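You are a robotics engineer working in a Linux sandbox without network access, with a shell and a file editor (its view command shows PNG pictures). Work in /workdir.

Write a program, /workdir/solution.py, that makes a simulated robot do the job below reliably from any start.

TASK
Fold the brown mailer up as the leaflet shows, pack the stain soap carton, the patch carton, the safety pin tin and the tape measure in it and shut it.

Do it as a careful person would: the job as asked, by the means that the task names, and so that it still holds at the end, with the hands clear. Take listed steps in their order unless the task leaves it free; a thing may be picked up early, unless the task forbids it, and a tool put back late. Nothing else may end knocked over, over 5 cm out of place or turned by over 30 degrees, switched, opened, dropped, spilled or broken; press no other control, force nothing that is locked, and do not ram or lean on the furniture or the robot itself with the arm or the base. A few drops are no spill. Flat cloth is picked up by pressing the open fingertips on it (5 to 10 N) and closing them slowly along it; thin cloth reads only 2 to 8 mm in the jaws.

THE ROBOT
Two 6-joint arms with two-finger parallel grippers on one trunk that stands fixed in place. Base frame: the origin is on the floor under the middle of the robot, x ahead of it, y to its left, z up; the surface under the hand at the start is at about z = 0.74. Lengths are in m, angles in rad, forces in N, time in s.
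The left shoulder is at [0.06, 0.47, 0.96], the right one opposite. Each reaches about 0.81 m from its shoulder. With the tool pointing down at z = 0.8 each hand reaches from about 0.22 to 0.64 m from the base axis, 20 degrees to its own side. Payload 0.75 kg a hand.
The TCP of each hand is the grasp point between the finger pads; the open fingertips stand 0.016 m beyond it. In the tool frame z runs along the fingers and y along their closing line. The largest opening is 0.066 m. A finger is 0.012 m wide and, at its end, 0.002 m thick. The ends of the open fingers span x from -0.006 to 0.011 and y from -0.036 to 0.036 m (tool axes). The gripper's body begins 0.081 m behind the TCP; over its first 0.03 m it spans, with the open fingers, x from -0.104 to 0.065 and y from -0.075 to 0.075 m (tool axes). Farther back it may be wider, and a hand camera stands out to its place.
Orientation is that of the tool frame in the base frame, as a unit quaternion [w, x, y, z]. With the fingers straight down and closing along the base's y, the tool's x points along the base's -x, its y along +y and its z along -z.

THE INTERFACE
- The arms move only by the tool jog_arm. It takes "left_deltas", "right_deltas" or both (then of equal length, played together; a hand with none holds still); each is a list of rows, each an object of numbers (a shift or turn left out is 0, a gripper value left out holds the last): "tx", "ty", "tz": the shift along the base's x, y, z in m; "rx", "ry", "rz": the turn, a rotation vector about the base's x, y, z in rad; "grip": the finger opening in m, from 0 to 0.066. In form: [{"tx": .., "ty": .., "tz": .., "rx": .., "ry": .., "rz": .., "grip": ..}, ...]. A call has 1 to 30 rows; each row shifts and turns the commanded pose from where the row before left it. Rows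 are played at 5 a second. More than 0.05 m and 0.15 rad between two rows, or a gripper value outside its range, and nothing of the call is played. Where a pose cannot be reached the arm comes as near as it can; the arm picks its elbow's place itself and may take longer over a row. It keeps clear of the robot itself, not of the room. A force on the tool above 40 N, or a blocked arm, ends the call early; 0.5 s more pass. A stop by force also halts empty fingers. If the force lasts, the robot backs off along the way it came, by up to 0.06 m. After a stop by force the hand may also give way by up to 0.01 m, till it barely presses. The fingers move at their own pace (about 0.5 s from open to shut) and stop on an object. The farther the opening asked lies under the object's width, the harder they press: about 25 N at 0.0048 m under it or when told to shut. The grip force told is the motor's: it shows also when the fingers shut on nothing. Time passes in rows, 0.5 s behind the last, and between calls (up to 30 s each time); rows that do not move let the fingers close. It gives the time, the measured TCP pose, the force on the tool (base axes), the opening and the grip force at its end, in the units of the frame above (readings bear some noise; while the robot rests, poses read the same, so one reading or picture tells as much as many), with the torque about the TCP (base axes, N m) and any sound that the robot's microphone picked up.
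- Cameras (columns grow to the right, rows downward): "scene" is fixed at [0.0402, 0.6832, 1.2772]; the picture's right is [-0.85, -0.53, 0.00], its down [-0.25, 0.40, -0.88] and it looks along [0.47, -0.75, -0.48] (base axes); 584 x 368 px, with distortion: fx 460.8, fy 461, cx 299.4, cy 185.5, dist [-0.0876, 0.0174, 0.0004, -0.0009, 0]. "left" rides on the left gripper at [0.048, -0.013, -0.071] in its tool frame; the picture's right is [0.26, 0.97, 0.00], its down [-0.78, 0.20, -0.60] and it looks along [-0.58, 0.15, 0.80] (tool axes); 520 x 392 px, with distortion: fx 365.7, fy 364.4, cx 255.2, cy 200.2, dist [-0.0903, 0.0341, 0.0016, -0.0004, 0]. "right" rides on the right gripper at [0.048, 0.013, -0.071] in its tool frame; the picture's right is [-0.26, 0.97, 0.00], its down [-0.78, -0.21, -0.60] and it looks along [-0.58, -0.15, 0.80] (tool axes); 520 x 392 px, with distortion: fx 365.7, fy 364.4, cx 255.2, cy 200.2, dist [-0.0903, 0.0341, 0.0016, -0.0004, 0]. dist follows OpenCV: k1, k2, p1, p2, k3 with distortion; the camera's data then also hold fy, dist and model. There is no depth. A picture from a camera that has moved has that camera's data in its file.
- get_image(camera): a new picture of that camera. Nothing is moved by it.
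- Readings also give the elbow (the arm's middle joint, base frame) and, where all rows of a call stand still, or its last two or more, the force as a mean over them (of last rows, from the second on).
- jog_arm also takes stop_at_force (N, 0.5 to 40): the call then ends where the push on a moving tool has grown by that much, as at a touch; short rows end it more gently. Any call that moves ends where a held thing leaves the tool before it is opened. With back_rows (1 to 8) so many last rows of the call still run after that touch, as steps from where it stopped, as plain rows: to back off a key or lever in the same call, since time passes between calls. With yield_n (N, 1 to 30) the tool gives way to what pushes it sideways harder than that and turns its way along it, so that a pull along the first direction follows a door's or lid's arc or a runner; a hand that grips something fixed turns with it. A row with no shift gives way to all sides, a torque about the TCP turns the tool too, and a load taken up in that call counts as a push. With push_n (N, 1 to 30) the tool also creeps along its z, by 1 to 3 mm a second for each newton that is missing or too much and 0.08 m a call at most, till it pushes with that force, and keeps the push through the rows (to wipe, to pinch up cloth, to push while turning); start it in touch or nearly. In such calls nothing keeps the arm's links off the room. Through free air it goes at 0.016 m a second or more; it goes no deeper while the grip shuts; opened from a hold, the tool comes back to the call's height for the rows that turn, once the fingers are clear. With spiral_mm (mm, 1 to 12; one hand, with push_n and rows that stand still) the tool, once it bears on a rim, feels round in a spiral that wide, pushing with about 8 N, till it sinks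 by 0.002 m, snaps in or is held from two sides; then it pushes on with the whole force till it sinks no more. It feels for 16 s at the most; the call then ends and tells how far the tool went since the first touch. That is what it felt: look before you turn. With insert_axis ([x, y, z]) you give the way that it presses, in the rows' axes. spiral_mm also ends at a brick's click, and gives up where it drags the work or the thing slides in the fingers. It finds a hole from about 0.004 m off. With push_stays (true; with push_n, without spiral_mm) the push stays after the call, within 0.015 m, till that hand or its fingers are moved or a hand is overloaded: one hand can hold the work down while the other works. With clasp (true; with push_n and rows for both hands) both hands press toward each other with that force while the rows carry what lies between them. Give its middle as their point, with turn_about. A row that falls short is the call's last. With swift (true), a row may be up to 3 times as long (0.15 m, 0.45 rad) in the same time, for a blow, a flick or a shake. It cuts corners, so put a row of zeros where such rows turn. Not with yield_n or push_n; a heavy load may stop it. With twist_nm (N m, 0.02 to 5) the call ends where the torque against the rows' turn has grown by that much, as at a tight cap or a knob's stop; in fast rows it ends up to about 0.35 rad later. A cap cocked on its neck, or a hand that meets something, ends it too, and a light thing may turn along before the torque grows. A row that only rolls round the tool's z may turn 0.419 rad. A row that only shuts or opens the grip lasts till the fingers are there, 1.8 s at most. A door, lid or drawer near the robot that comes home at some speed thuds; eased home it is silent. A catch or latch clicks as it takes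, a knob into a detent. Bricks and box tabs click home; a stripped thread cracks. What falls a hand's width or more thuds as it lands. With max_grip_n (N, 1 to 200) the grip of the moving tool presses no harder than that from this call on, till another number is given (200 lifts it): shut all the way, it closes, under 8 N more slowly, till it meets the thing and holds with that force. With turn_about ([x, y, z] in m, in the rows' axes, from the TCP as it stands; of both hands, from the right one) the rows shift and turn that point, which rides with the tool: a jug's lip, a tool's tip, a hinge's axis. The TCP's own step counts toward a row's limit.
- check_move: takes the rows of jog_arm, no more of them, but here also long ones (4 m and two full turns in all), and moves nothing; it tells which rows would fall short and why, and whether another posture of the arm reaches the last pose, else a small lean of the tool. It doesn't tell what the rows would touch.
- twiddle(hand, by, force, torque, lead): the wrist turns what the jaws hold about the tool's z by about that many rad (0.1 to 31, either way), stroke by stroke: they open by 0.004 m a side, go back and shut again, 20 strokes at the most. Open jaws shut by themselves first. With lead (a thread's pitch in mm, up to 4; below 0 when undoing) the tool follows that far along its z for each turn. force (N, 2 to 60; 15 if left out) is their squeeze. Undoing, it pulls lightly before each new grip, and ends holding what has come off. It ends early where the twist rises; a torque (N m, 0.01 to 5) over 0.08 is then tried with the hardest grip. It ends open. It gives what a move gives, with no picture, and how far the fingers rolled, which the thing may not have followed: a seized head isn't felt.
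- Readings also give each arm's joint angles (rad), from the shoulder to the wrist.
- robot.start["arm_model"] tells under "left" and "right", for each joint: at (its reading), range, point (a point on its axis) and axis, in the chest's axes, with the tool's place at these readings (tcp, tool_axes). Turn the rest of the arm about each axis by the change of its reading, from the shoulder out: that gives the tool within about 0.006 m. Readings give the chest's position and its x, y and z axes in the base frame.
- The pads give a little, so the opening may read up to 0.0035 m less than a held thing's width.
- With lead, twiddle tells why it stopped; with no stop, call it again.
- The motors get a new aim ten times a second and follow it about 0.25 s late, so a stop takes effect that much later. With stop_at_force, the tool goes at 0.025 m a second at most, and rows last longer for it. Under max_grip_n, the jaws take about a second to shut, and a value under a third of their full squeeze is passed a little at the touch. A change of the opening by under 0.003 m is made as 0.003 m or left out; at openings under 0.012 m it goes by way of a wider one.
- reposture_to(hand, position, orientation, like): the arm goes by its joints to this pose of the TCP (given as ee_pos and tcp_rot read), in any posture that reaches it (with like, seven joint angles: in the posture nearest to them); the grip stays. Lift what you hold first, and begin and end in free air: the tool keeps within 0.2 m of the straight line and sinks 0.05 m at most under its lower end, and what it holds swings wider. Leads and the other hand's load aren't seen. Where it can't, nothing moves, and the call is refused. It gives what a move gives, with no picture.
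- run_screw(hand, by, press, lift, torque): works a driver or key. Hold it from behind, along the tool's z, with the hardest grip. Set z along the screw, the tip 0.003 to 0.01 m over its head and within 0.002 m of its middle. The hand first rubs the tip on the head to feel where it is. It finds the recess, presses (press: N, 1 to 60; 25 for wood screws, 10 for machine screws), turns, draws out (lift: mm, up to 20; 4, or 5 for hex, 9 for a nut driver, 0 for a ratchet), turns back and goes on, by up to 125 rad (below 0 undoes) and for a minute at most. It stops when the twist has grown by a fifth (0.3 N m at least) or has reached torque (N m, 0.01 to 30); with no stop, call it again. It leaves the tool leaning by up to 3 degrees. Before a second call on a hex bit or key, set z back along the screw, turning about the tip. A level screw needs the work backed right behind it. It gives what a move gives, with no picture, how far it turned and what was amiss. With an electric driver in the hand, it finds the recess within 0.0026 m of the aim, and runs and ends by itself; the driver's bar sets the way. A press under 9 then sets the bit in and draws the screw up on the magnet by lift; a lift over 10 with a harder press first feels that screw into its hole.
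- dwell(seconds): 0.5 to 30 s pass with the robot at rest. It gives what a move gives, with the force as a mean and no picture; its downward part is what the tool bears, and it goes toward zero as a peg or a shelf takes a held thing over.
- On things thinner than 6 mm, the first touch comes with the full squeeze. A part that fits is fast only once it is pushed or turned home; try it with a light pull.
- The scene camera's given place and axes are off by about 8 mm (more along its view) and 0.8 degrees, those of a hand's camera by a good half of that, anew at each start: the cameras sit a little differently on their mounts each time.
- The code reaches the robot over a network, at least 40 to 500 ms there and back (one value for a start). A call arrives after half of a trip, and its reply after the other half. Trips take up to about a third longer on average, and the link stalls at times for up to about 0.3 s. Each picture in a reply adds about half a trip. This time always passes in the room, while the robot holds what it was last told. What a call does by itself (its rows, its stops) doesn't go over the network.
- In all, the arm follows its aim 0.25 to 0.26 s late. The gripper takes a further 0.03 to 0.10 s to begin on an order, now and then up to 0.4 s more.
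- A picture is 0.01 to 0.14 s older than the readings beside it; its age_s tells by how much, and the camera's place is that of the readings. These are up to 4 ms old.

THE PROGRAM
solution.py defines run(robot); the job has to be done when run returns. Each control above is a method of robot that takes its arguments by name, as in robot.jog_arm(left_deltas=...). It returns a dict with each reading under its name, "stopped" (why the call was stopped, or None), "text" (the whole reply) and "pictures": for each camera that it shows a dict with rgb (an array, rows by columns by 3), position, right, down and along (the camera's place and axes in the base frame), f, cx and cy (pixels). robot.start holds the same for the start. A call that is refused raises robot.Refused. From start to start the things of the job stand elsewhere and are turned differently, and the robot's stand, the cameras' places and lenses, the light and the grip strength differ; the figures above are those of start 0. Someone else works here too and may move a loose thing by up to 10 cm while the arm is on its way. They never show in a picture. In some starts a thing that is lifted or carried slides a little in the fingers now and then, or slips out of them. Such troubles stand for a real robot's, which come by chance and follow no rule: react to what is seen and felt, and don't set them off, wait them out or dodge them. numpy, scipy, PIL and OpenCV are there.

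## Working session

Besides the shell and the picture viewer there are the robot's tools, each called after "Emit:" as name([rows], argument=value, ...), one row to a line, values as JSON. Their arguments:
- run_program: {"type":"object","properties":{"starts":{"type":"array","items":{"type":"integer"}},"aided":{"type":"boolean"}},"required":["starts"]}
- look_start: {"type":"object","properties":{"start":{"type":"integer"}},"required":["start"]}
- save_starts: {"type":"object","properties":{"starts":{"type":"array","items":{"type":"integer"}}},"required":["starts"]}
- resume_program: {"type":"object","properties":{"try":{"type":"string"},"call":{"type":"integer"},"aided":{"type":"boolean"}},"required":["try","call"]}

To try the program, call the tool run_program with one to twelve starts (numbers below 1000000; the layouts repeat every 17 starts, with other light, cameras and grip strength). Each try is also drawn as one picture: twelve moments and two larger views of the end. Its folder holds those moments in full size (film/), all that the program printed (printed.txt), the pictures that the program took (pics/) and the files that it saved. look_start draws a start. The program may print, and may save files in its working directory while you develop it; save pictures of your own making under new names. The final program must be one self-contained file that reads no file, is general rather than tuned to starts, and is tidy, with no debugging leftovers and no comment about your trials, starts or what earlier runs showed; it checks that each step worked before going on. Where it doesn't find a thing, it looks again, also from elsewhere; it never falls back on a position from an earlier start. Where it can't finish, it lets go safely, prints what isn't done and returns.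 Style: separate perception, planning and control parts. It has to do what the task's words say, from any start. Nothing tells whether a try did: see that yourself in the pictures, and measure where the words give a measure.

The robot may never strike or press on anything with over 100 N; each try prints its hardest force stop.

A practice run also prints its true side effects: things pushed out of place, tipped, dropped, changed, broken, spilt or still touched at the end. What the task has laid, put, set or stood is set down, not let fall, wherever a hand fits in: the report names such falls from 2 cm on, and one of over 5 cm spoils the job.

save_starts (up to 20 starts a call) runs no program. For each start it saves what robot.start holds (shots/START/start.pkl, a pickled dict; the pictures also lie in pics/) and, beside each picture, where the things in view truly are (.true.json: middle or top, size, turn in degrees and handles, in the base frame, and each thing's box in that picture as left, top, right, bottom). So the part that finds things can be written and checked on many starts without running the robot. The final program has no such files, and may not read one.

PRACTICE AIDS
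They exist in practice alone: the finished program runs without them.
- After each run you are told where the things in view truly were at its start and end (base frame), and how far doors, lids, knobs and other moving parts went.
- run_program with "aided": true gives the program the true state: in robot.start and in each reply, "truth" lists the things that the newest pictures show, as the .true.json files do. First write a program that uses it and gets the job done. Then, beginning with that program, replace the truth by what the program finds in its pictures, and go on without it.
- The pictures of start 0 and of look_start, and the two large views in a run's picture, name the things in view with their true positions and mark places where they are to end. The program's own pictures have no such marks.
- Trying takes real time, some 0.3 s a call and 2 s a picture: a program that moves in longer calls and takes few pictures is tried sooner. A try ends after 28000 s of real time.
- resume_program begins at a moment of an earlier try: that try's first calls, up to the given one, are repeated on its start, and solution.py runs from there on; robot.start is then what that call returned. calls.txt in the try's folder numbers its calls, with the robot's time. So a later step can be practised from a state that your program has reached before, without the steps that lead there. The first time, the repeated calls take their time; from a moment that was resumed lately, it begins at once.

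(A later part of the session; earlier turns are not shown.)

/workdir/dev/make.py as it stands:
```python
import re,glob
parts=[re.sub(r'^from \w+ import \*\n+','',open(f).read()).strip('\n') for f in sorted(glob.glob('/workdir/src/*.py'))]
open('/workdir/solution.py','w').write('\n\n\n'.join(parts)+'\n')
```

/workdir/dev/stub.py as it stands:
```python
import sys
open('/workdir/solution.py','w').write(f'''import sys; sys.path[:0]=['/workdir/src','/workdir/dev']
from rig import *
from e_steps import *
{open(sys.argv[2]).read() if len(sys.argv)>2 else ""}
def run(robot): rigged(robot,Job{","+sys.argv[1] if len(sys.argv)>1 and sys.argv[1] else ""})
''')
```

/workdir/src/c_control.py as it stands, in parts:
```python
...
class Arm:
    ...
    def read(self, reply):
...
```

```bash
cd /workdir && sed -n 341,660p src/e_steps.py
```

```text
        if self.hands["right"].pinches():
            return
        self.approach("right", lambda: [self.at_side("right", 15, 95, 0, 24, by_joints=True)])
        self.move({"right": [self.at_side("right", 15, 85, 0, 24), self.at_side("right", 15, 14, 0, 24, pace=25)]}, free=["right"])
        self.move({"right": [self.at_side("right", 8.3, 13, 0, 10, 0), Grip(0)]}, max_grip_n=200)
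        self.check_pinch("right")

    def let_go_of_wall(self, hand):
        self.move({hand: [Grip(24), self.at_side(hand, 15, 40, 0, 24), self.at_side(hand, 15, 100, 0, 24)]}, free=[hand])

    def close_right_side(self):
        if "right" not in self.latched:
            self.square_walls()
            self.lift_side_wall("right")
            self.roll_side_wall("right")
            self.let_go_of_ears(75)

    def close_left_side(self):
        """The wall is scooped up clear of the goods' board, and rolled over where the left hand reaches well."""
        place = 375, min(-145, self.board_edge - 130)
        if "left" in self.latched:
            return
        if self.mailer.folds["left outer"] < 25:
            self.slide_to(self.mailer.origin[0] - 10, min(self.lane, self.board_edge - 266))
            self.lift_side_wall("left")
            self.slide_to(*place, lambda: {"left": [self.under_side_wall("left", 88, 52, 3)]})
        else:
            self.slide_to(*place)
            self.lift_side_wall("left")
        self.roll_side_wall("left")
        self.let_go_of_wall("left")
        self.let_go_of_wall("right")

    # ----- packing

    def beside(self):
        return Aim(self.mailer.at(-40, 215, 120), self.tool(10, 0, -90), fingertip(), by_joints=True)

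    def bring_box(self, x, y):
        if np.linalg.norm(self.mailer.origin[:2] - (x, y)) > 15:
            self.slide_to(x, y)
            self.let_go_of_wall("right")
            self.move({"right": [self.park("right", 330)]}, free=["right"])

    def finger_room(self, good, yaw):
        """How far the open fingers at a good keep from the mailer and from the other goods."""
        def room(corners, reach):
            return min(distance_to(corners, good.place + side * reach * heading(yaw + 90)) for side in (-1, 1))
        others = [other.corners() for name, other in self.goods.items() if name != good.name and name not in self.packed]
        box = np.array([self.mailer.at(*corner) for corner in block((-68, 68), (-105, 105), (0,))])
        return room(box, 37) - 20, min([room(other, 37) for other in others] + [np.inf])

    def choose_grasp(self, name):
        """A carton is taken across its width, a round thing where the fingers have the most room."""
        def merit(yaw):
            self.grasp_yaw = yaw
            reached = all(self.hands["left"].reaches(self.grasp(name, up)) for up in (8, 80))
            return 100 * reached + min(12, *self.finger_room(good, yaw)) - abs(yaw) / 30
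        good = self.goods[name]
        self.grasp_yaw = max((good.yaw % 180, good.yaw % 180 - 180) if good.is_carton else range(-75, 91, 15), key=merit)

    def grasp(self, name, up, grip=None, **how):
        """The left hand's aim at a good. The hand leans as it will in the mailer, but less where the beam is near."""
        good = self.goods[name]
        across = heading(self.grasp_yaw - 90 + good.is_carton * ((good.yaw - self.grasp_yaw + 90) % 180 - 90))
        for lean in range(SLOTS[name][3], -24, -4):
            axes = turn(across * lean * DEG) @ tool_axes(-UP, across)
            if off_beam(good.place + 9 * UP + (HAND_CORNERS - fingertip()) @ axes.T) > 8:
                break
        return Aim(good.place + up * UP, axes, fingertip(), grip, **how)

    def still_there(self, name, slack, near=False):
        """Looks at a good from where the left hand is, and tells whether it lies where it was thought to."""
        before, good = self.goods[name], self.see_goods([name], self.goods[name].place[2], near).get(name)
        if good is None:
            self.move({"left": [self.rise("left", 130)]})
            self.search_goods([name], before.place)
            return False
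        good.place[2] = np.clip(good.place[2], TABLE, BOARD)
        self.goods[name] = good
        return np.linalg.norm(good.place[:2] - before.place[:2]) < slack

    def holds_good(self, name):
        return abs(self.hands["left"].opening - GOODS[name][1]) < 6 and self.hands["left"].squeeze > 2

    def take(self, name):
        """Lifts one of the goods. Gives the middle of its underside in the tool's frame."""
        self.move({"left": [self.rise("left", 100), self.beside()]})
        for _ in range(6):
            good = self.goods[name]
            self.choose_grasp(name)
            if self.finger_room(good, self.grasp_yaw)[0] < -8:
                self.bring_box(self.mailer.origin[0], min(self.mailer.origin[1] - 30, good.place[1] - 185))
            self.move({"left": [self.grasp(name, 80, OPEN, by_joints=True)]}, free=["left"])
            if not self.still_there(name, 15):
                continue
            self.move({"left": [self.grasp(name, 30)]}, free=["left"])
            if not self.still_there(name, 8, near=True):
                self.move({"left": [self.rise("left", 88)]})
                continue
            self.move({"left": [self.grasp(name, 8, pace=12), self.grasp(name, 8), Grip(0)]}, max_grip_n=7)
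            tcp, axes = self.hands["left"].pose()
            if self.holds_good(name):
                self.carried = name
                self.move({"left": [self.grasp(name, 30, pace=15), self.grasp(name, 80), self.beside()]}, free=["left"])
                return (self.goods[name].place - tcp) @ axes
            self.move({"left": [Grip(OPEN), self.grasp(name, 80)]}, free=["left"])
        raise Trouble(f"the {name} could not be picked up")

    def floor_at(self, name, u, v):
        """The height at which a good comes to lie at a place in the mailer: on the floor, or on what is in its way."""
        corners = Good(name, (u, v, 0), 0).corners()
        return max([CARD] + [other.place[2] + other.height for other in self.packed.values() if depth_of_overlap(corners, other.corners()) > 5])

    def put(self, name, foot):
        """Sets the held thing down in the mailer. Where the hand has to tilt more to reach, it keeps farther from the left wall."""
        (u, v, tilt, lean), width = SLOTS[name], GOODS[name][1]
        floor = self.floor_at(name, u, v)

        def slanted(slant, up, grip, how):
            axes = turn(self.mailer.along(-slant * DEG, 0)) @ turn(self.mailer.along(0, -lean * DEG)) @ self.tool(0, 0, -90)
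            place = self.mailer.at(u, min(v, 90 - width / 2 - 52 * np.tan((22 + slant) * DEG)), floor + width / 2 * abs(sin(slant)))
            return Aim(place + self.mailer.along(0, up * sin(slant) / 3, up), axes, foot, grip, **how)

        def aim(up, grip=None, **how):
            return self.in_reach("left", (slanted(slant, up, grip, how) for slant in range(tilt, 40)))
        self.approach("left", lambda: [aim(98 - floor, by_joints=True)])
        if not self.holds_good(name):
            raise Trouble(f"the {name} is no longer in the fingers")
        self.move({"left": [aim(25, pace=25), aim(1, pace=10), aim(1)]}, wait=0.2)
        self.carried, self.goods[name] = None, Good(name, self.mailer.at(u, v, floor), self.mailer.yaw)
        self.move({"left": [Grip(self.hands["left"].opening + 5), aim(25, pace=12), aim(70), aim(98 - floor, OPEN)]}, free=["left"])

    def put_back(self):
        """What the left hand still carries is set down where it was taken. What it has lost is to be looked for."""
        name, self.carried = self.carried, None
        if name and self.holds_good(name):
            self.move({"left": [self.rise("left", 115), self.beside(), self.grasp(name, 80, by_joints=True), self.grasp(name, 25), self.grasp(name, 9, pace=10)]})
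        elif name:
            self.dropped = self.hands["left"].where(fingertip())

    def is_packed(self, name):
        good = self.goods[name]
        u, v, _ = self.mailer.local(good.place)
        if abs(u) < 55 and abs(v) < 85:
            self.packed[name] = Good(name, (u, v, self.floor_at(name, u, v)), good.yaw - self.mailer.yaw)
        return name in self.packed

    def pack(self, name):
        if self.dropped is not None:
            self.search_goods([name], self.dropped)
            self.dropped = None
        if self.is_packed(name):
            return
        foot = self.take(name)
        self.bring_box(346, min(-45, self.board_edge - 112))
        self.put(name, foot)
        self.still_there(name, 15)
        if not self.is_packed(name):
            raise Trouble(f"the {name} is not in the mailer")

    # ----- shutting

    def lid_at(self, lid, tuck=0):
        return self.mailer.but({"back": 90, "lid": lid, "tuck": tuck})

    def lid_slant(self):
        return self.mailer.folds["lid"] + self.mailer.folds["back"] - 90

    def on_wing(self, hand, lid, wing, grip, lean=22, **how):
        s = SIDE[hand]
        axes, origin = self.mailer.but({"back": np.interp(lid, (5, 20), (86, 90)), "lid": lid, f"{hand} wing": wing}).frames()[f"{hand} wing"]
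        return Aim(origin + axes @ (LID_U + 92, s * (WING_V + 33), CARD / 2), axes @ tool_axes((-cos(lean), -s * sin(lean), 0), -s * UP), fingertip(), grip, **how)

    def off_wing(self, hand, axes):
        if self.hands[hand].pinches():
            self.move({hand: [Grip(14), self.on_wing(hand, 44, 91, 14, 18).drawn_back(50, False),
                              Aim(self.mailer.at(-50, 200 * SIDE[hand], 180), axes, fingertip(), 44, by_joints=True)]}, free=[hand])

    def fold_wings(self):
        """Both hands fold the wings in, and lower the lid until the wings are between the side walls."""
        def aim(hand, lid, wing, grip, *lean, **how):
            return self.on_wing(hand, lid, max(wing, self.mailer.folds[f"{hand} wing"]), grip, *lean, **how)
        self.move({"left": [self.rise("left", 100), self.beside(), self.park("left", 300)], "right": [self.park("right", 300)]}, free=HANDS)
        self.look()
        lid = self.lid_slant() + 4
        self.move({hand: [aim(hand, lid, 0, 40).drawn_back(55), aim(hand, lid, 0, 40, pace=25)] for hand in HANDS}, free=HANDS)
        self.move({hand: [Grip(0)] + [aim(hand, 2, wing, 0) for wing in (15, 35, 55, 75, 96)] for hand in HANDS}, pace=20, twist=0.11, max_grip_n=200)
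        self.expect({"lid": 0, "left wing": 95, "right wing": 95}, 4)
        for hand in HANDS:
            self.check_pinch(hand)
        self.look(4)
        self.move({hand: [self.on_wing(hand, lid, wing, 0, lean) for lid, wing, lean in ((12, 96, 22), (25, 94, 22), (44, 91, 18))] for hand in HANDS}, pace=15)
        self.expect({"lid": 39, "left wing": 89, "right wing": 89}, 4)

    def on_tuck(self, lid, tuck, grip, **how):
        axes, origin = self.lid_at(lid, tuck).frames()["tuck"]
        return Aim(origin + axes @ (TUCK_U + 29, -72, CARD / 2), axes @ tool_axes((-cos(76), sin(76), 0), -UP), fingertip(), grip, **how)

    def bend_tuck(self):
        """The right hand takes the tuck by its end, the left one holds the mailer down, and the tuck is turned over."""
        def aim(**how):
            return self.on_tuck(self.lid_slant(), self.mailer.folds["tuck"], 44, **how)
        self.off_wing("right", self.tool(55, 55))
        self.approach("right", lambda: [aim().drawn_back(60)])
        self.move({"right": [aim().drawn_back(28, False), aim(pace=15), Grip(0)]}, max_grip_n=200)
        self.check_pinch("right")
        self.off_wing("left", self.tool(36, -90, 180))
        self.look()
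        self.hold("left", -22, 98, -90, 36, OPEN, closing=180, w=68, force=20)
        stages = (52, 5), (66, 12), (58, 40), (50, 65), (45, 85), (42, 97)
        self.move({"right": [self.on_tuck(lid, tuck, 0) for lid, tuck in stages if tuck > self.mailer.folds["tuck"] - 10]}, pace=15, wait=1.6)
        self.move({"right": [self.on_tuck(42, 75, 0), self.on_tuck(42, 56, 0), Grip(30), self.on_tuck(42, 56, 30).drawn_back(50, False)]}, free=["right"])
        self.expect({"lid": 35, "tuck": 50}, 6)
        self.look()

    def over_lid(self, lean):
        """The right tool's axes for work on the tuck: it closes along u and leans towards the lid's hinge."""
        return turn(self.mailer.along(0, -lean * DEG)) @ self.tool(18, 90, 180)

    def round_tuck(self, lid, tuck, reach, off=0, force=0, **how):
        """The right hand's front fingertip on the tuck, reach from its crease. The hand leans so that the rear
        fingertip touches the lid once the tuck is folded in far enough."""
        span = 56
        axes = self.over_lid(lid - 88 + np.arcsin((reach + 2) * sin(max(tuck, 112)) / span) / DEG)
        touch = self.lid_at(lid, tuck).on("tuck", TUCK_U + reach, -5, 0)
        return Aim(touch - off * axes[:, 2], axes, fingertip(span, 1), span, -force * UP, **how)

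    def tuck_in(self):
        """One fingertip folds the tuck under while the other lowers the lid, and goes on to press it home."""
        self.approach("right", lambda: [self.rise("right", 245), self.round_tuck(self.lid_slant(), self.mailer.folds["tuck"], 40, 62, by_joints=True)])
        lid, tuck = self.lid_slant(), self.mailer.folds["tuck"]
        self.move({"right": [self.round_tuck(lid, tuck, 40, 10)]}, free=["right"])
        self.move({"right": [self.round_tuck(lid, fold, 40, force=2) for fold in (tuck, 70, 85, 100, 117)]}, pace=12)
        self.move({"right": [self.round_tuck(*stage, force=2) for stage in ((50, 119, 40), (60, 119, 40), (66, 116, 40), (72, 112, 38))]}, pace=11, twist=0.08)
        self.expect({"lid": 69, "tuck": 116}, 5)
        self.look()
        axes, origin = self.lid_at(70).frames()["lid"]
        reach = ((self.hands["right"].where(fingertip(56, -1)) - origin) @ axes)[0]

        def on_lid(lid, lean, force, opening=OPEN, up=0, **how):
            return Aim(self.lid_at(lid).on("lid", reach, -5, 0) + up * UP, self.over_lid(lean), fingertip(opening, -1), opening, -force * UP, **how)
        self.move({"right": [on_lid(72, 22, 3, 61), on_lid(74, 16, 4), on_lid(77, 2, 5), on_lid(83, -5, 6), on_lid(90, -6, 8), on_lid(90, -4, 16)]}, pace=8, twist=0.08, wait=1)
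        self.move({"right": [on_lid(90, -4, 0), on_lid(90, -4, 0, up=10, pace=5), on_lid(90, -4, 0, up=60)]}, free=["right"])
        self.move({"left": self.unhold_way("left") + [self.park("left", 300)]}, free=["left"])
        self.expect({"back": 89, "lid": 87, "tuck": 91}, 3)

    def press_shut(self):
        """Both right fingertips press the lid home, just behind its front edge."""
        def aim(w, force=0, **how):
            return Aim(self.mailer.at(-50, 0, w), self.tool(10, 90, 90), fingertip(), OPEN, -force * UP, **how)
        self.approach("right", lambda: [aim(125, by_joints=True)])
        self.move({"right": [aim(85, pace=20), aim(72, 4, pace=5), aim(66, 10, pace=3), aim(66, 22)]}, wait=1.2)
        self.move({"right": [aim(66), aim(76, pace=5), aim(125)]}, free=["right"])
        self.move({"right": [self.park("right", 300)]}, free=["right"])
        self.expect({"lid": 88}, 6)
        self.look()
        self.check("lid", 175 - self.mailer.folds["back"])

    def shut(self):
        folds = self.mailer.folds
        if self.lid_slant() < 74 or folds["tuck"] < 80:
            if self.lid_slant() < 26 or min(folds["left wing"], folds["right wing"]) < 75:
                self.fold_wings()
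            self.bend_tuck()
            self.tuck_in()
        self.press_shut()

    # ----- the whole job

    def steps(self):
        """What is to be done, the method that does it, and the creases that it works on."""
        lid = "back", "lid", "right wing"
        return [("find the flat mailer", self.calibrate, ()),
                ("find the goods", self.survey, ()),
                ("raise the lid", self.raise_lid, lid),
                ("crease the front wall", self.crease_front_wall, ("front", *lid)),
                ("fold up the back wall", self.overfold_back_wall, lid),
                ("lift the side flaps", self.pry_side_walls, ("right inner", "left inner")),
                ("fold up the front wall", self.overfold_front_wall, ("front",)),
                ("fold in the right ears", self.fold_right_ears, ("right front ear", "right back ear", "right outer")),
                ("fold in the left ears", self.fold_left_ears, ("left front ear", "left back ear")),
                ("roll over the right wall", self.close_right_side, ("right outer", "right top", "right inner")),
                ("roll over the left wall", self.close_left_side, ("left outer", "left top", "left inner")),
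                *[(f"pack the {name}", functools.partial(self.pack, name), ()) for name in SLOTS],
                ("shut the mailer", self.shut, ("lid", "tuck", "left wing", "right wing"))]

    def stand_clear(self):
        with contextlib.suppress(Trouble):
            self.put_back()
        self.let_go()

    def attempt(self, what, step, creases, tries=4):
        """Does a step. After trouble the hands stand clear, the mailer is looked at afresh, and the step is begun again."""
        self.at_work = creases
        for count in range(tries):
            try:
                if count:
                    self.look(10, lost=True)
                step()
                return True
            except Trouble as trouble:
                print(f"Trying to {what}: {trouble}")
                self.stand_clear()
        return False

    def work(self):
        steps = self.steps()
        while steps and self.attempt(*steps[0]):
            del steps[0]
        print("Not done: " + ", ".join(what for what, _, _ in steps) + "." if steps else "The mailer is folded, packed and shut.")


def run(robot):
    job = Job(robot)
    try:
        job.work()
    except robot.Refused as refusal:
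        print(f"Not done: the robot refused a call ({refusal}).")
        job.stand_clear()
```

```bash
cd /workdir && python dev/make.py && python -c "import ast,sys; ast.parse(open('solution.py').read())" && cp solution.py dev/bundle_081.py && python dev/stub.py && cat solution.py
```

```text
import sys; sys.path[:0]=['/workdir/src','/workdir/dev']
from rig import *
from e_steps import *

def run(robot): rigged(robot,Job)
```

Emit:
run_program(starts=[55,63,49,51], aided=true)

```text
start 55: the program ran to its end; ended at 751 s after 454 calls; force stops 1, the hardest at 40 N; side effects: none; picture: runs/081_start55/film.png
truly, at the start (base frame, m): brown mailer middle [0.307, -0.238, 0.741], turned -92.0 degrees; stain soap carton middle [0.303, 0.182, 0.757], turned 0.0 degrees; brown mailer inside top [0.311, -0.238, 0.743], turned -92.0 degrees; patch carton middle [0.425, 0.098, 0.756], turned 0.0 degrees; safety pin tin middle [0.303, 0.098, 0.757], turned -90.0 degrees; tape measure middle [0.427, 0.182, 0.756], turned 0.0 degrees; brown mailer left back ear middle [0.408, -0.112, 0.741], turned to 0.0 degrees (shut 90.0, open 0.0); brown mailer back wall middle [0.405, -0.241, 0.741], turned to -0.0 degrees (shut 90.0, open 0.0); brown mailer left outer wall middle [0.312, -0.103, 0.741], turned to 0.0 degrees (shut 90.0, open 0.0); goods board middle [0.365, 0.14, 0.744], turned -90.0 degrees; brown mailer left wall top middle [0.313, -0.068, 0.741], turned to 0.0 degrees (shut 90.0, open 0.0); brown mailer left lid wing middle [0.507, -0.13, 0.741], turned to 0.0 degrees (shut 90.0, open 0.0); brown mailer lid middle [0.501, -0.245, 0.741], turned to 0.0 degrees (shut 90.0, open 0.0); brown mailer left inner wall middle [0.315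, -0.033, 0.741], turned to 0.0 degrees (shut 90.0, open 0.0); brown mailer left front ear middle [0.215, -0.104, 0.741], turned to -0.0 degrees (shut 90.0, open 0.0); brown mailer front wall middle [0.209, -0.234, 0.741], turned to 0.0 degrees (shut 90.0, open 0.0)
truly, at the end (base frame, m): brown mailer middle [0.439, -0.175, 0.741], turned -83.0 degrees; stain soap carton middle [0.394, -0.19, 0.779], turned 11.0 degrees; brown mailer inside top [0.443, -0.175, 0.743], turned -83.0 degrees; patch carton middle [0.454, -0.11, 0.751], turned 1.0 degrees; safety pin tin middle [0.428, -0.233, 0.752], turned -38.0 degrees; tape measure middle [0.483, -0.23, 0.751], turned 2.0 degrees; goods board middle [0.365, 0.17, 0.744], turned -82.0 degrees; brown mailer left lid wing middle [0.457, -0.057, 0.862], turned to 7.8 degrees (shut 90.0, open 0.0); brown mailer right lid wing middle [0.487, -0.286, 0.863], turned to 4.0 degrees (shut 90.0, open 0.0); brown mailer right wall top middle [0.451, -0.275, 0.804], turned to 90.8 degrees (shut 90.0, open 0.0); brown mailer left wall top middle [0.427, -0.076, 0.804], turned to 93.4 degrees (shut 90.0, open 0.0); brown mailer right front ear middle [0.415, -0.279, 0.772], turned to 89.6 degrees (shut 90.0, open 0.0); brown mailer right outer wall middle [0.452, -0.278, 0.773], turned to 89.6 degrees (shut 90.0, open 0.0); brown mailer left outer wall middle [0.426, -0.073, 0.773], turned to 89.6 degrees (shut 90.0, open 0.0); brown mailer right inner wall middle [0.451, -0.271, 0.773], turned to 88.5 degrees (shut 90.0, open 0.0); brown mailer left inner wall middle [0.427, -0.08, 0.773], turned to 85.9 degrees (shut 90.0, open 0.0)
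truly, parts that move: brown mailer left back ear turns from 90 (shut) to 0 (open) degrees: 0 at the start, -8.8 to 150.6 on the way, 89.6 at the end; brown mailer back wall turns from 90 (shut) to 0 (open) degrees: -0 at the start, -0.1 to 91.2 on the way, 90.8 at the end; brown mailer left outer wall turns from 90 (shut) to 0 (open) degrees: 0 at the start, -0.1 to 90.4 on the way, 89.6 at the end; brown mailer left wall top turns from 90 (shut) to 0 (open) degrees: 0 at the start, -0.2 to 98.3 on the way, 93.4 at the end; brown mailer left lid wing turns from 90 (shut) to 0 (open) degrees: 0 at the start, -11.1 to 20.8 on the way, 7.8 at the end; brown mailer lid turns from 90 (shut) to 0 (open) degrees: 0 at the start, -4.5 to 51.8 on the way, 26.2 at the end; brown mailer left inner wall turns from 90 (shut) to 0 (open) degrees: 0 at the start, 0 to 110.2 on the way, 85.9 at the end; brown mailer left front ear turns from 90 (shut) to 0 (open) degrees: -0 at the start, -5.6 to 158 on the way, 89.6 at the end
Trying to pack the tape measure: stopped in row 3 (left hand): the force on the tool passed its limit at 40 N (the readings are from after the stop); the commanded pose is now the measured one
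Trying to shut the mailer: the left hand cannot reach [489. -40. 912.]
Trying to shut the mailer: the left hand cannot reach [494. -41. 912.]
Trying to shut the mailer: the left hand cannot reach [494. -40. 912.]
Trying to shut the mailer: the left hand cannot reach [494. -40. 912.]
Not done: shut the mailer.
done

start 63: the program ran to its end; ended at 655 s after 372 calls; force stops 0; side effects: none; picture: runs/081_start63/film.png
truly, at the start (base frame, m): brown mailer middle [0.24, -0.155, 0.741], turned -80.0 degrees; stain soap carton middle [0.253, 0.232, 0.757], turned 0.0 degrees; brown mailer inside top [0.243, -0.154, 0.743], turned -80.0 degrees; patch carton middle [0.375, 0.148, 0.756], turned 0.0 degrees; safety pin tin middle [0.253, 0.148, 0.757], turned -90.0 degrees; tape measure middle [0.377, 0.232, 0.756], turned 0.0 degrees; brown mailer back wall middle [0.336, -0.138, 0.741], turned to -0.0 degrees (shut 90.0, open 0.0); goods board middle [0.315, 0.19, 0.744], turned -90.0 degrees; brown mailer lid middle [0.431, -0.122, 0.741], turned to 0.0 degrees (shut 90.0, open 0.0); brown mailer left back ear middle [0.312, -0.011, 0.741], turned to 0.0 degrees (shut 90.0, open 0.0); brown mailer left lid wing middle [0.413, -0.007, 0.741], turned to 0.0 degrees (shut 90.0, open 0.0); brown mailer right back ear middle [0.357, -0.266, 0.741], turned to 0.0 degrees (shut 90.0, open 0.0); brown mailer left outer wall middle [0.216, -0.022, 0.741], turned to 0.0 degrees (shut 90.0, open 0.0); brown mailer right lid wing middle [0.453, -0.235, 0.741], turned to 0.0 degrees (shut 90.0, open 0.0); brown mailer left wall top middle [0.21, 0.012, 0.741], turned to 0.0 degrees (shut 90.0, open 0.0); brown mailer right outer wall middle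 [0.263, -0.288, 0.741], turned to 0.0 degrees (shut 90.0, open 0.0)
truly, at the end (base frame, m): brown mailer right wall top middle [0.349, -0.148, 0.805], turned to 80.4 degrees (shut 90.0, open 0.0); brown mailer left wall top middle [0.356, 0.052, 0.805], turned to 80.3 degrees (shut 90.0, open 0.0); goods board middle [0.315, 0.19, 0.744], turned -90.0 degrees; brown mailer right outer wall middle [0.349, -0.152, 0.773], turned to 89.6 degrees (shut 90.0, open 0.0); brown mailer right lid wing middle [0.349, -0.141, 0.779], turned to 89.0 degrees (shut 90.0, open 0.0); brown mailer right inner wall middle [0.349, -0.145, 0.775], turned to 98.8 degrees (shut 90.0, open 0.0); brown mailer left outer wall middle [0.356, 0.055, 0.773], turned to 89.6 degrees (shut 90.0, open 0.0); brown mailer left lid wing middle [0.355, 0.044, 0.779], turned to 89.0 degrees (shut 90.0, open 0.0); brown mailer left inner wall middle [0.355, 0.048, 0.775], turned to 99.0 degrees (shut 90.0, open 0.0); brown mailer lid middle [0.353, -0.048, 0.802], turned to 91.0 degrees (shut 90.0, open 0.0); brown mailer front wall middle [0.285, -0.046, 0.773], turned to 89.2 degrees (shut 90.0, open 0.0); brown mailer tuck flap middle [0.288, -0.046, 0.772], turned to 88.6 degrees (shut 90.0, open 0.0); brown mailer back wall middle [0.418, -0.05, 0.773], turned to 91.1 degrees (shut 90.0, open 0.0)
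truly, parts that move: brown mailer back wall turns from 90 (shut) to 0 (open) degrees: -0 at the start, -0.1 to 91.2 on the way, 91.1 at the end; brown mailer lid turns from 90 (shut) to 0 (open) degrees: 0 at the start, -6 to 91 on the way, 91 at the end; brown mailer left back ear turns from 90 (shut) to 0 (open) degrees: 0 at the start, -13.8 to 151.8 on the way, 89.6 at the end; brown mailer left lid wing turns from 90 (shut) to 0 (open) degrees: 0 at the start, -9.4 to 96 on the way, 89 at the end; brown mailer right back ear turns from 90 (shut) to 0 (open) degrees: 0 at the start, -1.1 to 154.7 on the way, 89.6 at the end; brown mailer left outer wall turns from 90 (shut) to 0 (open) degrees: 0 at the start, -0.1 to 90.4 on the way, 89.6 at the end; brown mailer right lid wing turns from 90 (shut) to 0 (open) degrees: 0 at the start, -11 to 95 on the way, 89 at the end; brown mailer left wall top turns from 90 (shut) to 0 (open) degrees: 0 at the start, -2.1 to 98.3 on the way, 80.3 at the end
The mailer is folded, packed and shut.
done

start 49: the program ran to its end; ended at 602 s after 386 calls; force stops 0; side effects: none; picture: runs/081_start49/film.png
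truly, at the start (base frame, m): brown mailer middle [0.272, -0.16, 0.741], turned -92.0 degrees; stain soap carton middle [0.253, 0.232, 0.757], turned 0.0 degrees; brown mailer inside top [0.276, -0.16, 0.743], turned -92.0 degrees; patch carton middle [0.375, 0.148, 0.756], turned 0.0 degrees; safety pin tin middle [0.253, 0.148, 0.757], turned -90.0 degrees; tape measure middle [0.377, 0.232, 0.756], turned 0.0 degrees; brown mailer left outer wall middle [0.278, -0.025, 0.741], turned to 0.0 degrees (shut 90.0, open 0.0); brown mailer left wall top middle [0.279, 0.01, 0.741], turned to 0.0 degrees (shut 90.0, open 0.0); brown mailer left back ear middle [0.374, -0.034, 0.741], turned to 0.0 degrees (shut 90.0, open 0.0); goods board middle [0.315, 0.19, 0.744], turned -90.0 degrees; brown mailer left front ear middle [0.181, -0.026, 0.741], turned to -0.0 degrees (shut 90.0, open 0.0); brown mailer left inner wall middle [0.28, 0.044, 0.741], turned to 0.0 degrees (shut 90.0, open 0.0); brown mailer back wall middle [0.37, -0.164, 0.741], turned to -0.0 degrees (shut 90.0, open 0.0); brown mailer front wall middle [0.174, -0.156, 0.741], turned to 0.0 degrees (shut 90.0, open 0.0); brown mailer left lid wing middle [0.473, -0.053, 0.741], turned to 0.0 degrees (shut 90.0, open 0.0); brown mailer lid middle [0.466, -0.168, 0.741], turned to 0.0 degrees (shut 90.0, open 0.0)
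truly, at the end (base frame, m): brown mailer right wall top middle [0.351, -0.141, 0.805], turned to 82.3 degrees (shut 90.0, open 0.0); brown mailer left wall top middle [0.347, 0.06, 0.805], turned to 80.7 degrees (shut 90.0, open 0.0); goods board middle [0.315, 0.19, 0.744], turned -90.0 degrees; brown mailer right outer wall middle [0.351, -0.144, 0.773], turned to 89.6 degrees (shut 90.0, open 0.0); brown mailer right lid wing middle [0.351, -0.133, 0.779], turned to 89.0 degrees (shut 90.0, open 0.0); brown mailer right inner wall middle [0.351, -0.137, 0.774], turned to 97.0 degrees (shut 90.0, open 0.0); brown mailer left outer wall middle [0.347, 0.063, 0.773], turned to 89.6 degrees (shut 90.0, open 0.0); brown mailer left lid wing middle [0.347, 0.052, 0.779], turned to 89.0 degrees (shut 90.0, open 0.0); brown mailer left inner wall middle [0.347, 0.056, 0.775], turned to 98.6 degrees (shut 90.0, open 0.0); brown mailer lid middle [0.35, -0.04, 0.802], turned to 90.9 degrees (shut 90.0, open 0.0); brown mailer front wall middle [0.282, -0.042, 0.773], turned to 89.2 degrees (shut 90.0, open 0.0); brown mailer tuck flap middle [0.285, -0.042, 0.772], turned to 88.7 degrees (shut 90.0, open 0.0); brown mailer back wall middle [0.415, -0.039, 0.773], turned to 91.1 degrees (shut 90.0, open 0.0)
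truly, parts that move: brown mailer left outer wall turns from 90 (shut) to 0 (open) degrees: 0 at the start, -0.5 to 90.4 on the way, 89.6 at the end; brown mailer left wall top turns from 90 (shut) to 0 (open) degrees: 0 at the start, -0.4 to 98.1 on the way, 80.7 at the end; brown mailer left back ear turns from 90 (shut) to 0 (open) degrees: 0 at the start, -12.1 to 148.8 on the way, 89.6 at the end; brown mailer left front ear turns from 90 (shut) to 0 (open) degrees: -0 at the start, -5.9 to 90 on the way, 89.6 at the end; brown mailer left inner wall turns from 90 (shut) to 0 (open) degrees: 0 at the start, -0.1 to 109.9 on the way, 98.6 at the end; brown mailer back wall turns from 90 (shut) to 0 (open) degrees: -0 at the start, -0.1 to 91.2 on the way, 91.1 at the end; brown mailer front wall turns from 90 (shut) to 0 (open) degrees: 0 at the start, 0 to 137.7 on the way, 89.2 at the end; brown mailer left lid wing turns from 90 (shut) to 0 (open) degrees: 0 at the start, -9 to 94.7 on the way, 89 at the end
The mailer is folded, packed and shut.
done

start 51: the program ran to its end; ended at 523 s after 369 calls; force stops 0; side effects: none; picture: runs/081_start51/film.png
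truly, at the start (base frame, m): brown mailer middle [0.346, -0.151, 0.741], turned -104.0 degrees; stain soap carton middle [0.353, 0.232, 0.757], turned 0.0 degrees; brown mailer inside top [0.35, -0.152, 0.743], turned -104.0 degrees; patch carton middle [0.475, 0.148, 0.756], turned 0.0 degrees; safety pin tin middle [0.353, 0.148, 0.757], turned -90.0 degrees; tape measure middle [0.477, 0.232, 0.756], turned 0.0 degrees; brown mailer front wall middle [0.251, -0.127, 0.741], turned to 0.0 degrees (shut 90.0, open 0.0); brown mailer left outer wall middle [0.379, -0.02, 0.741], turned to 0.0 degrees (shut 90.0, open 0.0); brown mailer back wall middle [0.441, -0.174, 0.741], turned to -0.0 degrees (shut 90.0, open 0.0); brown mailer left front ear middle [0.283, -0.002, 0.741], turned to -0.0 degrees (shut 90.0, open 0.0); brown mailer left wall top middle [0.387, 0.014, 0.741], turned to 0.0 degrees (shut 90.0, open 0.0); brown mailer left back ear middle [0.471, -0.048, 0.741], turned to 0.0 degrees (shut 90.0, open 0.0); brown mailer right outer wall middle [0.314, -0.282, 0.741], turned to 0.0 degrees (shut 90.0, open 0.0); brown mailer right front ear middle [0.221, -0.254, 0.741], turned to -0.0 degrees (shut 90.0, open 0.0); brown mailer left inner wall middle [0.395, 0.047, 0.741], turned to 0.0 degrees (shut 90.0, open 0.0); brown mailer right back ear middle [0.409, -0.3, 0.741], turned to 0.0 degrees (shut 90.0, open 0.0)
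truly, at the end (base frame, m): brown mailer left wall top middle [0.356, 0.053, 0.805], turned to 80.6 degrees (shut 90.0, open 0.0); brown mailer right wall top middle [0.36, -0.147, 0.805], turned to 80.1 degrees (shut 90.0, open 0.0); brown mailer left outer wall middle [0.356, 0.056, 0.773], turned to 89.6 degrees (shut 90.0, open 0.0); goods board middle [0.415, 0.19, 0.744], turned -90.0 degrees; brown mailer left lid wing middle [0.355, 0.045, 0.779], turned to 89.0 degrees (shut 90.0, open 0.0); brown mailer right outer wall middle [0.36, -0.151, 0.773], turned to 89.6 degrees (shut 90.0, open 0.0); brown mailer left inner wall middle [0.356, 0.049, 0.775], turned to 98.7 degrees (shut 90.0, open 0.0); brown mailer right lid wing middle [0.359, -0.139, 0.779], turned to 89.1 degrees (shut 90.0, open 0.0); brown mailer right inner wall middle [0.36, -0.143, 0.775], turned to 99.2 degrees (shut 90.0, open 0.0); brown mailer lid middle [0.358, -0.047, 0.802], turned to 90.9 degrees (shut 90.0, open 0.0); brown mailer front wall middle [0.291, -0.048, 0.773], turned to 89.2 degrees (shut 90.0, open 0.0); brown mailer tuck flap middle [0.294, -0.048, 0.772], turned to 88.7 degrees (shut 90.0, open 0.0); brown mailer back wall middle [0.424, -0.046, 0.773], turned to 91.1 degrees (shut 90.0, open 0.0)
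truly, parts that move: brown mailer front wall turns from 90 (shut) to 0 (open) degrees: 0 at the start, 0 to 137.4 on the way, 89.2 at the end; brown mailer left outer wall turns from 90 (shut) to 0 (open) degrees: 0 at the start, -0.1 to 90.4 on the way, 89.6 at the end; brown mailer back wall turns from 90 (shut) to 0 (open) degrees: -0 at the start, -0.1 to 91.2 on the way, 91.1 at the end; brown mailer left front ear turns from 90 (shut) to 0 (open) degrees: -0 at the start, -5.4 to 161.1 on the way, 89.6 at the end; brown mailer left wall top turns from 90 (shut) to 0 (open) degrees: 0 at the start, -3 to 96.3 on the way, 80.6 at the end; brown mailer left back ear turns from 90 (shut) to 0 (open) degrees: 0 at the start, -13.1 to 156.9 on the way, 89.6 at the end; brown mailer right outer wall turns from 90 (shut) to 0 (open) degrees: 0 at the start, -0.1 to 90.4 on the way, 89.6 at the end; brown mailer right front ear turns from 90 (shut) to 0 (open) degrees: -0 at the start, -5.4 to 156.2 on the way, 89.6 at the end
The mailer is folded, packed and shut.
done
```

```bash
cd /workdir && grep -n "==\|TROUBLE" runs/081_start55/trace.txt | cut -c1-230; awk '/== close_left_side/,0' runs/081_start55/trace.txt | cut -c1-170 | head -120
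```

```text
16:== calibrate: call 42 t=67 @312,-237,-2.3 F=-1
19:== survey: call 44 t=80 @312,-237,-2.3 F=-1
40:== raise_lid: call 74 t=129 @383,-196,2.0 B=39 L=2 T=2 lfe=1 rbe=1 rw=11
47:== crease_front_wall: call 82 t=144 @383,-191,2.9 F=24 B=38 L=2 T=1 lbe=1 rbe=1 rw=11
55:== overfold_back_wall: call 91 t=170 @383,-186,3.9 F=24 B=79 lw=2 rw=3
75:== pry_side_walls: call 118 t=208 @384,-184,5.3 F=25 B=78 li=16 lw=2 rbe=-1 ri=18 rw=5
85:== overfold_front_wall: call 131 t=232 @391,-186,8.2 F=76 B=78 li=15 lw=2 rbe=-1 ri=18 rw=5
105:== fold_right_ears: call 162 t=286 @394,-183,8.5 F=67 B=66 li=16 rfe=89 rbe=89 ro=45 ri=16 rw=8
120:== fold_left_ears: call 182 t=326 @396,-189,6.0 F=63 B=66 L=1 lfe=83 lbe=82 li=17 lw=3 rfe=90 rbe=90 ro=46 rt=1 ri=16 rw=8
143:== close_right_side: call 214 t=381 @394,-186,6.4 F=89 B=88 L=2 lfe=88 lbe=80 lo=-1 li=17 rfe=86 rbe=88 ro=90 rt=81 ri=99 rw=8
165:== close_left_side: call 249 t=427 @374,-145,0.4 F=89 B=88 L=2 lfe=84 lbe=89 lo=89 lt=81 li=99 lw=-1 rfe=82 rbe=80 ro=89 rt=81 ri=99 rw=9
186:== pack_patch: call 275 t=468 @348,-58,0.1 F=89 B=89 L=3 T=-1 lfe=82 lbe=89 lo=91 lt=81 li=99 lw=-1 rfe=82 rbe=82 ro=88 rt=81 ri=99 rw=9
200:288 TROUBLE stopped in row 3 (left hand): the force on the tool passed its limit at 40 N (the readings are from after the stop); the commanded pose is now the measured one
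234:== pack_tape: call 333 t=560 @365,-58,6.0 F=89 B=89 L=12 lfe=82 lbe=84 lo=87 lt=79 li=99 lw=4 rfe=82 rbe=82 ro=89 rt=81 ri=99 rw=7
255:== pack_safety: call 359 t=602 @370,-37,7.3 F=89 B=90 L=15 T=2 lfe=84 lbe=85 lo=89 lt=79 li=100 lw=3 rfe=83 rbe=83 ro=88 rt=81 ri=99 rw=7
280:== pack_stain: call 393 t=651 @389,-152,-2.1 F=90 B=90 L=19 T=-1 lfe=84 lbe=84 lo=89 lt=74 li=101 lw=2 rfe=84 rbe=84 ro=87 rt=86 ri=102 rw=8
284:398 TROUBLE the left hand cannot reach [489. -40. 912.]
297:414 TROUBLE the left hand cannot reach [494. -41. 912.]
310:430 TROUBLE the left hand cannot reach [494. -40. 912.]
323:446 TROUBLE the left hand cannot reach [494. -40. 912.]
== close_left_side: call 249 t=427 @374,-145,0.4 F=89 B=88 L=2 lfe=84 lbe=89 lo=89 lt=81 li=99 lw=-1 rfe=82 rbe=80 ro=89 rt=81 ri=99 rw=9
250 take L -40,215,120 e0,0,-0 F3,-5,-1 o24  
251 take L 61,244,89 e2,2,1 F-2,4,1 o66  
252   goods pat:432,97,748
253 take L 61,241,39 e1,-0,1 F-0,-0,1 o66  
254   goods pat:433,97,748
255 take L 59,242,14 e-1,0,-2 F-0,1,1 o45 g7  
256 take L -43,212,119 e-3,-3,-1 F2,-5,-2 o45 g7  
257 take_wall R -21,-99,95 e1,1,0 F-1,-0,1 o24  
260   look @373,-142,0.5 lt=81 li=99 rbe=82 [396 0.97] dlfe=-5 drfe=-7
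261 take_wall R -22,-101,14 e-0,-1,-0 F1,-1,2 o24  
262 take_wall R -22,-101,14 e-0,-1,1 F-1,-1,5 o8  
263 slide_to R -20,-101,13 e2,-1,1 F-2,-4,4 o8  
266   look @345,-57,0.3  [317 0.86] d-3,1,0.2 drfe=-7
267 let_go_of_w R -22,-102,100 e0,-1,-0 F0,0,-3 o24  
268 bring_box R -28,-270,223 e0,1,0 F3,3,0 o66  
269 put L 2,48,107 e-3,-1,-0 F-2,5,-1 o45 g7  
272   look @348,-58,0.1 lfe=82 lo=91 [560 0.83] dlfe=-7 drfe=-8
273 put L 5,53,13 e0,1,0 F-0,-1,1 o45 g7  
274 put L 6,50,106 e1,1,-1 F0,-1,-2 o66  
275   goods pat:353,-4,743
== pack_patch: call 275 t=468 @348,-58,0.1 F=89 B=89 L=3 T=-1 lfe=82 lbe=89 lo=91 lt=81 li=99 lw=-1 rfe=82 rbe=82 ro=88 rt=81 ri=99 rw=9
276 take L -39,215,121 e1,-0,1 F2,-4,-1 o66  
277 take L 85,242,88 e0,2,-0 F-2,3,0 o66  
278   goods tap:433,181,748
279 take L 85,240,38 e-0,0,-1 F1,-0,1 o66  
280   goods tap:-
281 still_there L 86,239,128 e0,-0,-2 F-1,1,-2 o66  
282 search_good L 20,241,258 e-0,0,1 F-5,3,-2 o66  
283   goods tap:408,112,748
284 take L 20,241,259 e-0,0,1 F-5,3,-1 o66  
285 take L 72,189,107 F4,-3,1 o66  
286 take L 63,168,94 e3,-2,6 F3,-3,3 o66  
287   goods tap:407,114,748
288 take L 71,149,87 e10,-22,48 F-1,2,5 o66  stopped in row 3 (left hand): the force on the tool passed its limit at 40 N (the readings are from after the 
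288 TROUBLE stopped in row 3 (left hand): the force on the tool passed its limit at 40 N (the readings are from after the stop); the commanded pose is now the measured on
289 let_go L 71,149,94 e-0,1,-1 F0,-1,0 o66  
290 let_go L 40,170,151 e-2,0,-4 F2,-3,-2 o66  
291 let_go L 40,170,198 e-0,-0,-2 F0,-0,-3 o66  
292 let_go L -28,333,229 e-0,0,-0 F2,-2,-0 o66  
293 let_go R -31,-271,229 e-1,-1,-2 F-1,-0,-1 o66  
294 let_go R -30,-270,231 e1,-0,1 F-0,0,-2 o66  
295 let_go R -30,-270,232 e0,0,1 F-1,0,-2 o66  
296 let_go R -28,-331,229 e0,2,0 F4,1,1 o66  
299   look @331,-71,14.5 B=91 L=13 T=1 lbe=84 lo=88 lw=4 rbe=83 rw=7 [984 0.94] dlfe=-8 dlbe=-5 dlt=-15 dli=14 dlw=-3 drfe=-8 drt=-3 dri=4
300 take L -42,215,120 e-2,0,-0 F-1,4,-0 o66  
301 take L 122,163,88 e2,3,-0 F-2,4,1 o66  
302   goods tap:408,112,748
303 take L 121,158,39 e-0,-0,1 F0,1,2 o66  
304   goods tap:408,113,752 d-1,-0,4
305 take L 120,158,16 e-1,-1,0 F0,0,2 o49 g9  
306 take L -41,215,119 e-1,-0,-1 F1,-3,-2 o49 g9  
307 take_wall R -22,-100,95 e0,-0,-0 F-4,-3,1 o24  
310   look @347,-54,-0.9 ro=88 [314 0.84] d-10,-2,1.0 dlfe=-7 dlbe=-5 dlt=-14 dli=14 drt=-3 dri=4
311 take_wall R -21,-101,95 e1,-1,-0 F-1,-4,-0 o24  
314   look @360,-50,-0.3 L=13 rfe=83 [361 0.96] dlfe=-7 dlt=-14 drt=-3 dri=4
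315 take_wall R -21,-102,96 e1,-2,1 F-3,-5,3 o24  
318   look @368,-49,2.7  [348 0.96] dlfe=-8 dlt=-14 drt=-3 dri=4
319 take_wall R -19,-99,18 e3,1,4 F0,-0,6 o24  
320 take_wall R -19,-99,17 e3,1,4 F0,-1,10 o8  
321 slide_to R -17,-96,17 e5,4,5 F3,3,4 o8  
324   look @357,-53,1.5  [315 0.93] dlfe=-8 dlt=-14 dli=14 drfe=-7 drt=-4 dri=4
325 let_go_of_w R -24,-101,99 e-2,-0,-1 F-0,-0,-2 o24  
326 bring_box R -33,-269,224 e0,1,1 F4,2,1 o66  
327 put L 31,-44,113 e-0,1,-1 F-4,7,0 o49 g8  
330   look @365,-58,6.0 B=89 L=12 T=-1 lo=87 [536 0.92] d-3,-1,-0.0 dlfe=-8 dlo=-3 dlt=-15 dli=14 drfe=-7 drbe=-8 drt=-4 dri=5
331 put L 30,-53,18 e-0,1,-2 F-1,2,1 o49 g8  
332 put L 29,-45,112 e-2,-0,-1 F2,-10,-0 o66  
333   goods tap:402,-109,743
== pack_tape: call 333 t=560 @365,-58,6.0 F=89 B=89 L=12 lfe=82 lbe=84 lo=87 lt=79 li=99 lw=4 rfe=82 rbe=82 ro=89 rt=81 ri=99 rw=7
334 take L -38,214,119 e2,-1,-1 F2,-4,-1 o66  
335 take L -37,162,88 e1,0,0 F-3,3,1 o66  
336   goods saf:312,106,748
337 take L -35,169,39 e1,-0,1 F0,-1,1 o66  
338   goods saf:313,106,748
339 take L -34,170,16 e0,1,-0 F0,-0,2 o49 g6  
340 take L -41,216,119 e-1,1,-1 F3,-4,-2 o49 g6  
341 take_wall R -21,-101,96 e1,-1,1 F-2,-4,2 o24  
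344   look @368,-53,6.3 B=90 L=13 lfe=83 [374 0.99] dlfe=-6 dlt=-15 dli=14 drbe=-7 drt=-4 dri=5
345 take_wall R -9,-91,40 e12,9,26 F-7,-9,28 o24  
346 take_wall R -9,-89,40 e13,10,27 F-10,-11,32 o9  
347 slide_to R 3,-83,39 e24,16,27 F11,6,18 o9  
350   look @365,-44,3.1 B=91 L=17 T=3 lw=2 rw=5 [295 0.59] d-4,-6,0.3 dB=6 dL=-18 dlt=-15 dli=14 drfe=-6 drt=-7 dri=7
351 let_go_of_w R -25,-101,95 e-3,-1,-5 F-1,-0,-4 o24  
352 bring_box R -43,-269,220 e-2,0,-3 F3,0,1 o66  
353 put L -27,-44,112 e-2,0,-0 F-4,7,0 o49 g6  
356   look @370,-37,7.3 B=90 L=15 T=2 lo=89 rw=7 [515 0.98] d-2,-1,-0.0 dlfe=-6 dlbe=-5 dlt=-15 dli=14 drfe=-7 drt=-6 dri=7
357 put L -22,-53,19 e2,0,0 F-2,5,1 o49 g6  
358 put L -24,-43,112 e0,0,-1 F0,-0,-2 o66  
359   goods saf:355,-97,743
== pack_safety: call 359 t=602 @370,-37,7.3 F=89 B=90 L=15 T=2 lfe=84 lbe=85 lo=89 lt=79 li=100 lw=3 rfe=83 rbe=83 ro=88 rt=81 ri=99 rw=7
360 take L -37,214,121 e3,-1,1 F2,-3,-1 o66  
361 take L -30,225,89 e2,0,1 F-0,0,2 o66  
362   goods sta:309,193,748
363 take L -31,237,39 e1,0,1 F1,-2,1 o66  
364   goods sta:308,194,748
365 take L -33,237,15 e-1,0,-1 F1,-0,1 o44 g5  
366 take L -41,215,119 e-1,0,-1 F0,0,-3 o44 g5  
367 take_wall R -20,-103,94 e2,-3,-1 F-3,-6,3 o24  
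370   look @373,-34,7.4 T=1 [365 0.99] dlfe=-5 dlbe=-5 dlt=-15 dli=14 drt=-6 dri=7
371 take_wall R -10,-92,40 e12,8,26 F-7,-10,28 o24  
372 take_wall R -9,-90,39 e12,9,26 F-8,-11,31 o9  
373 slide_to R -2,-77,39 e19,21,27 F9,8,18 o9  
376   look @356,-40,6.6 B=92 L=18 T=4 rw=6 [291 0.58] d-5,-7,1.2 dB=7 dL=-17 dlt=-15 dli=14 drfe=-6 drt=-10 dri=10
377 let_go_of_w R -24,-106,92 e-2,-5,-8 F-1,0,-4 o24  
378 bring_box R -61,-266,218 e-4,-0,-5 F3,2,1 o66  
379 put L 4,-1,106 e0,2,-0 F-2,8,-1 o44 g6  
382   look @380,-111,3.3 F=88 L=19 T=0 lo=88 lt=76 ro=88 rt=86 ri=103 rw=7 [569 0.97] d-1,3,0.1 dlfe=-5 dlbe=-5 dlt=-17 dli=14 dlw=-3 drfe=-6 drt=-3 dri=13
383 put L 6,9,112 e3,-0,-1 F-1,1,0 o44 g5  
386   look @386,-139,-0.3 B=90 L=18 T=-1 lt=75 [550 0.93] d-2,4,0.4 dlfe=-5 dlbe=-5 dlt=-18 dli=15 dlw=-3
387 put L 6,15,114 e2,1,-1 F1,-1,1 o44 g5  
390   look @389,-152,-2.1 lo=89 lt=74 [548 0.94] d-2,2,0.3 dlfe=-5 dlbe=-5 dlt=-19 dli=15 dlw=-3 dro=-3 drt=-3
391 put L 6,-40,76 e2,-19,51 F-8,9,20 o44 g7  
392 put L 4,17,115 e1,2,-1 F5,-8,-1 o66  
393   goods sta:372,-235,743 d-28,-46,-26
== pack_stain: call 393 t=651 @389,-152,-2.1 F=90 B=90 L=19 T=-1 lfe=84 lbe=84 lo=89 lt=74 li=101 lw=2 rfe=84 rbe=84 ro=87 rt=86 ri=102 rw=8
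394 fold_wings L -36,243,221 e-1,-1,1 F0,-1,-2 o66 | R -20,-247,215 e-3,-2,-5 F-3,0,-1 o66  
397   look @440,-174,6.8 B=92 L=23 lbe=85 lt=73 lw=5 ro=90 rw=7 [863 0.95] d-5,1,-0.1 dT=14 dlfe=-6 dlbe=-4 dlt=-20 dli=16 dlw=-3 drfe=-5 drbe=-5 drt=-4 dri=14 drw=3
398 fold_wings L 18,125,142 e-1,0,-0 F-2,5,0 o39 | R 15,-126,138 e-3,-1,-4 F-3,-1,0 o40  
398 TROUBLE the left hand cannot reach [489. -40. 912.]
```

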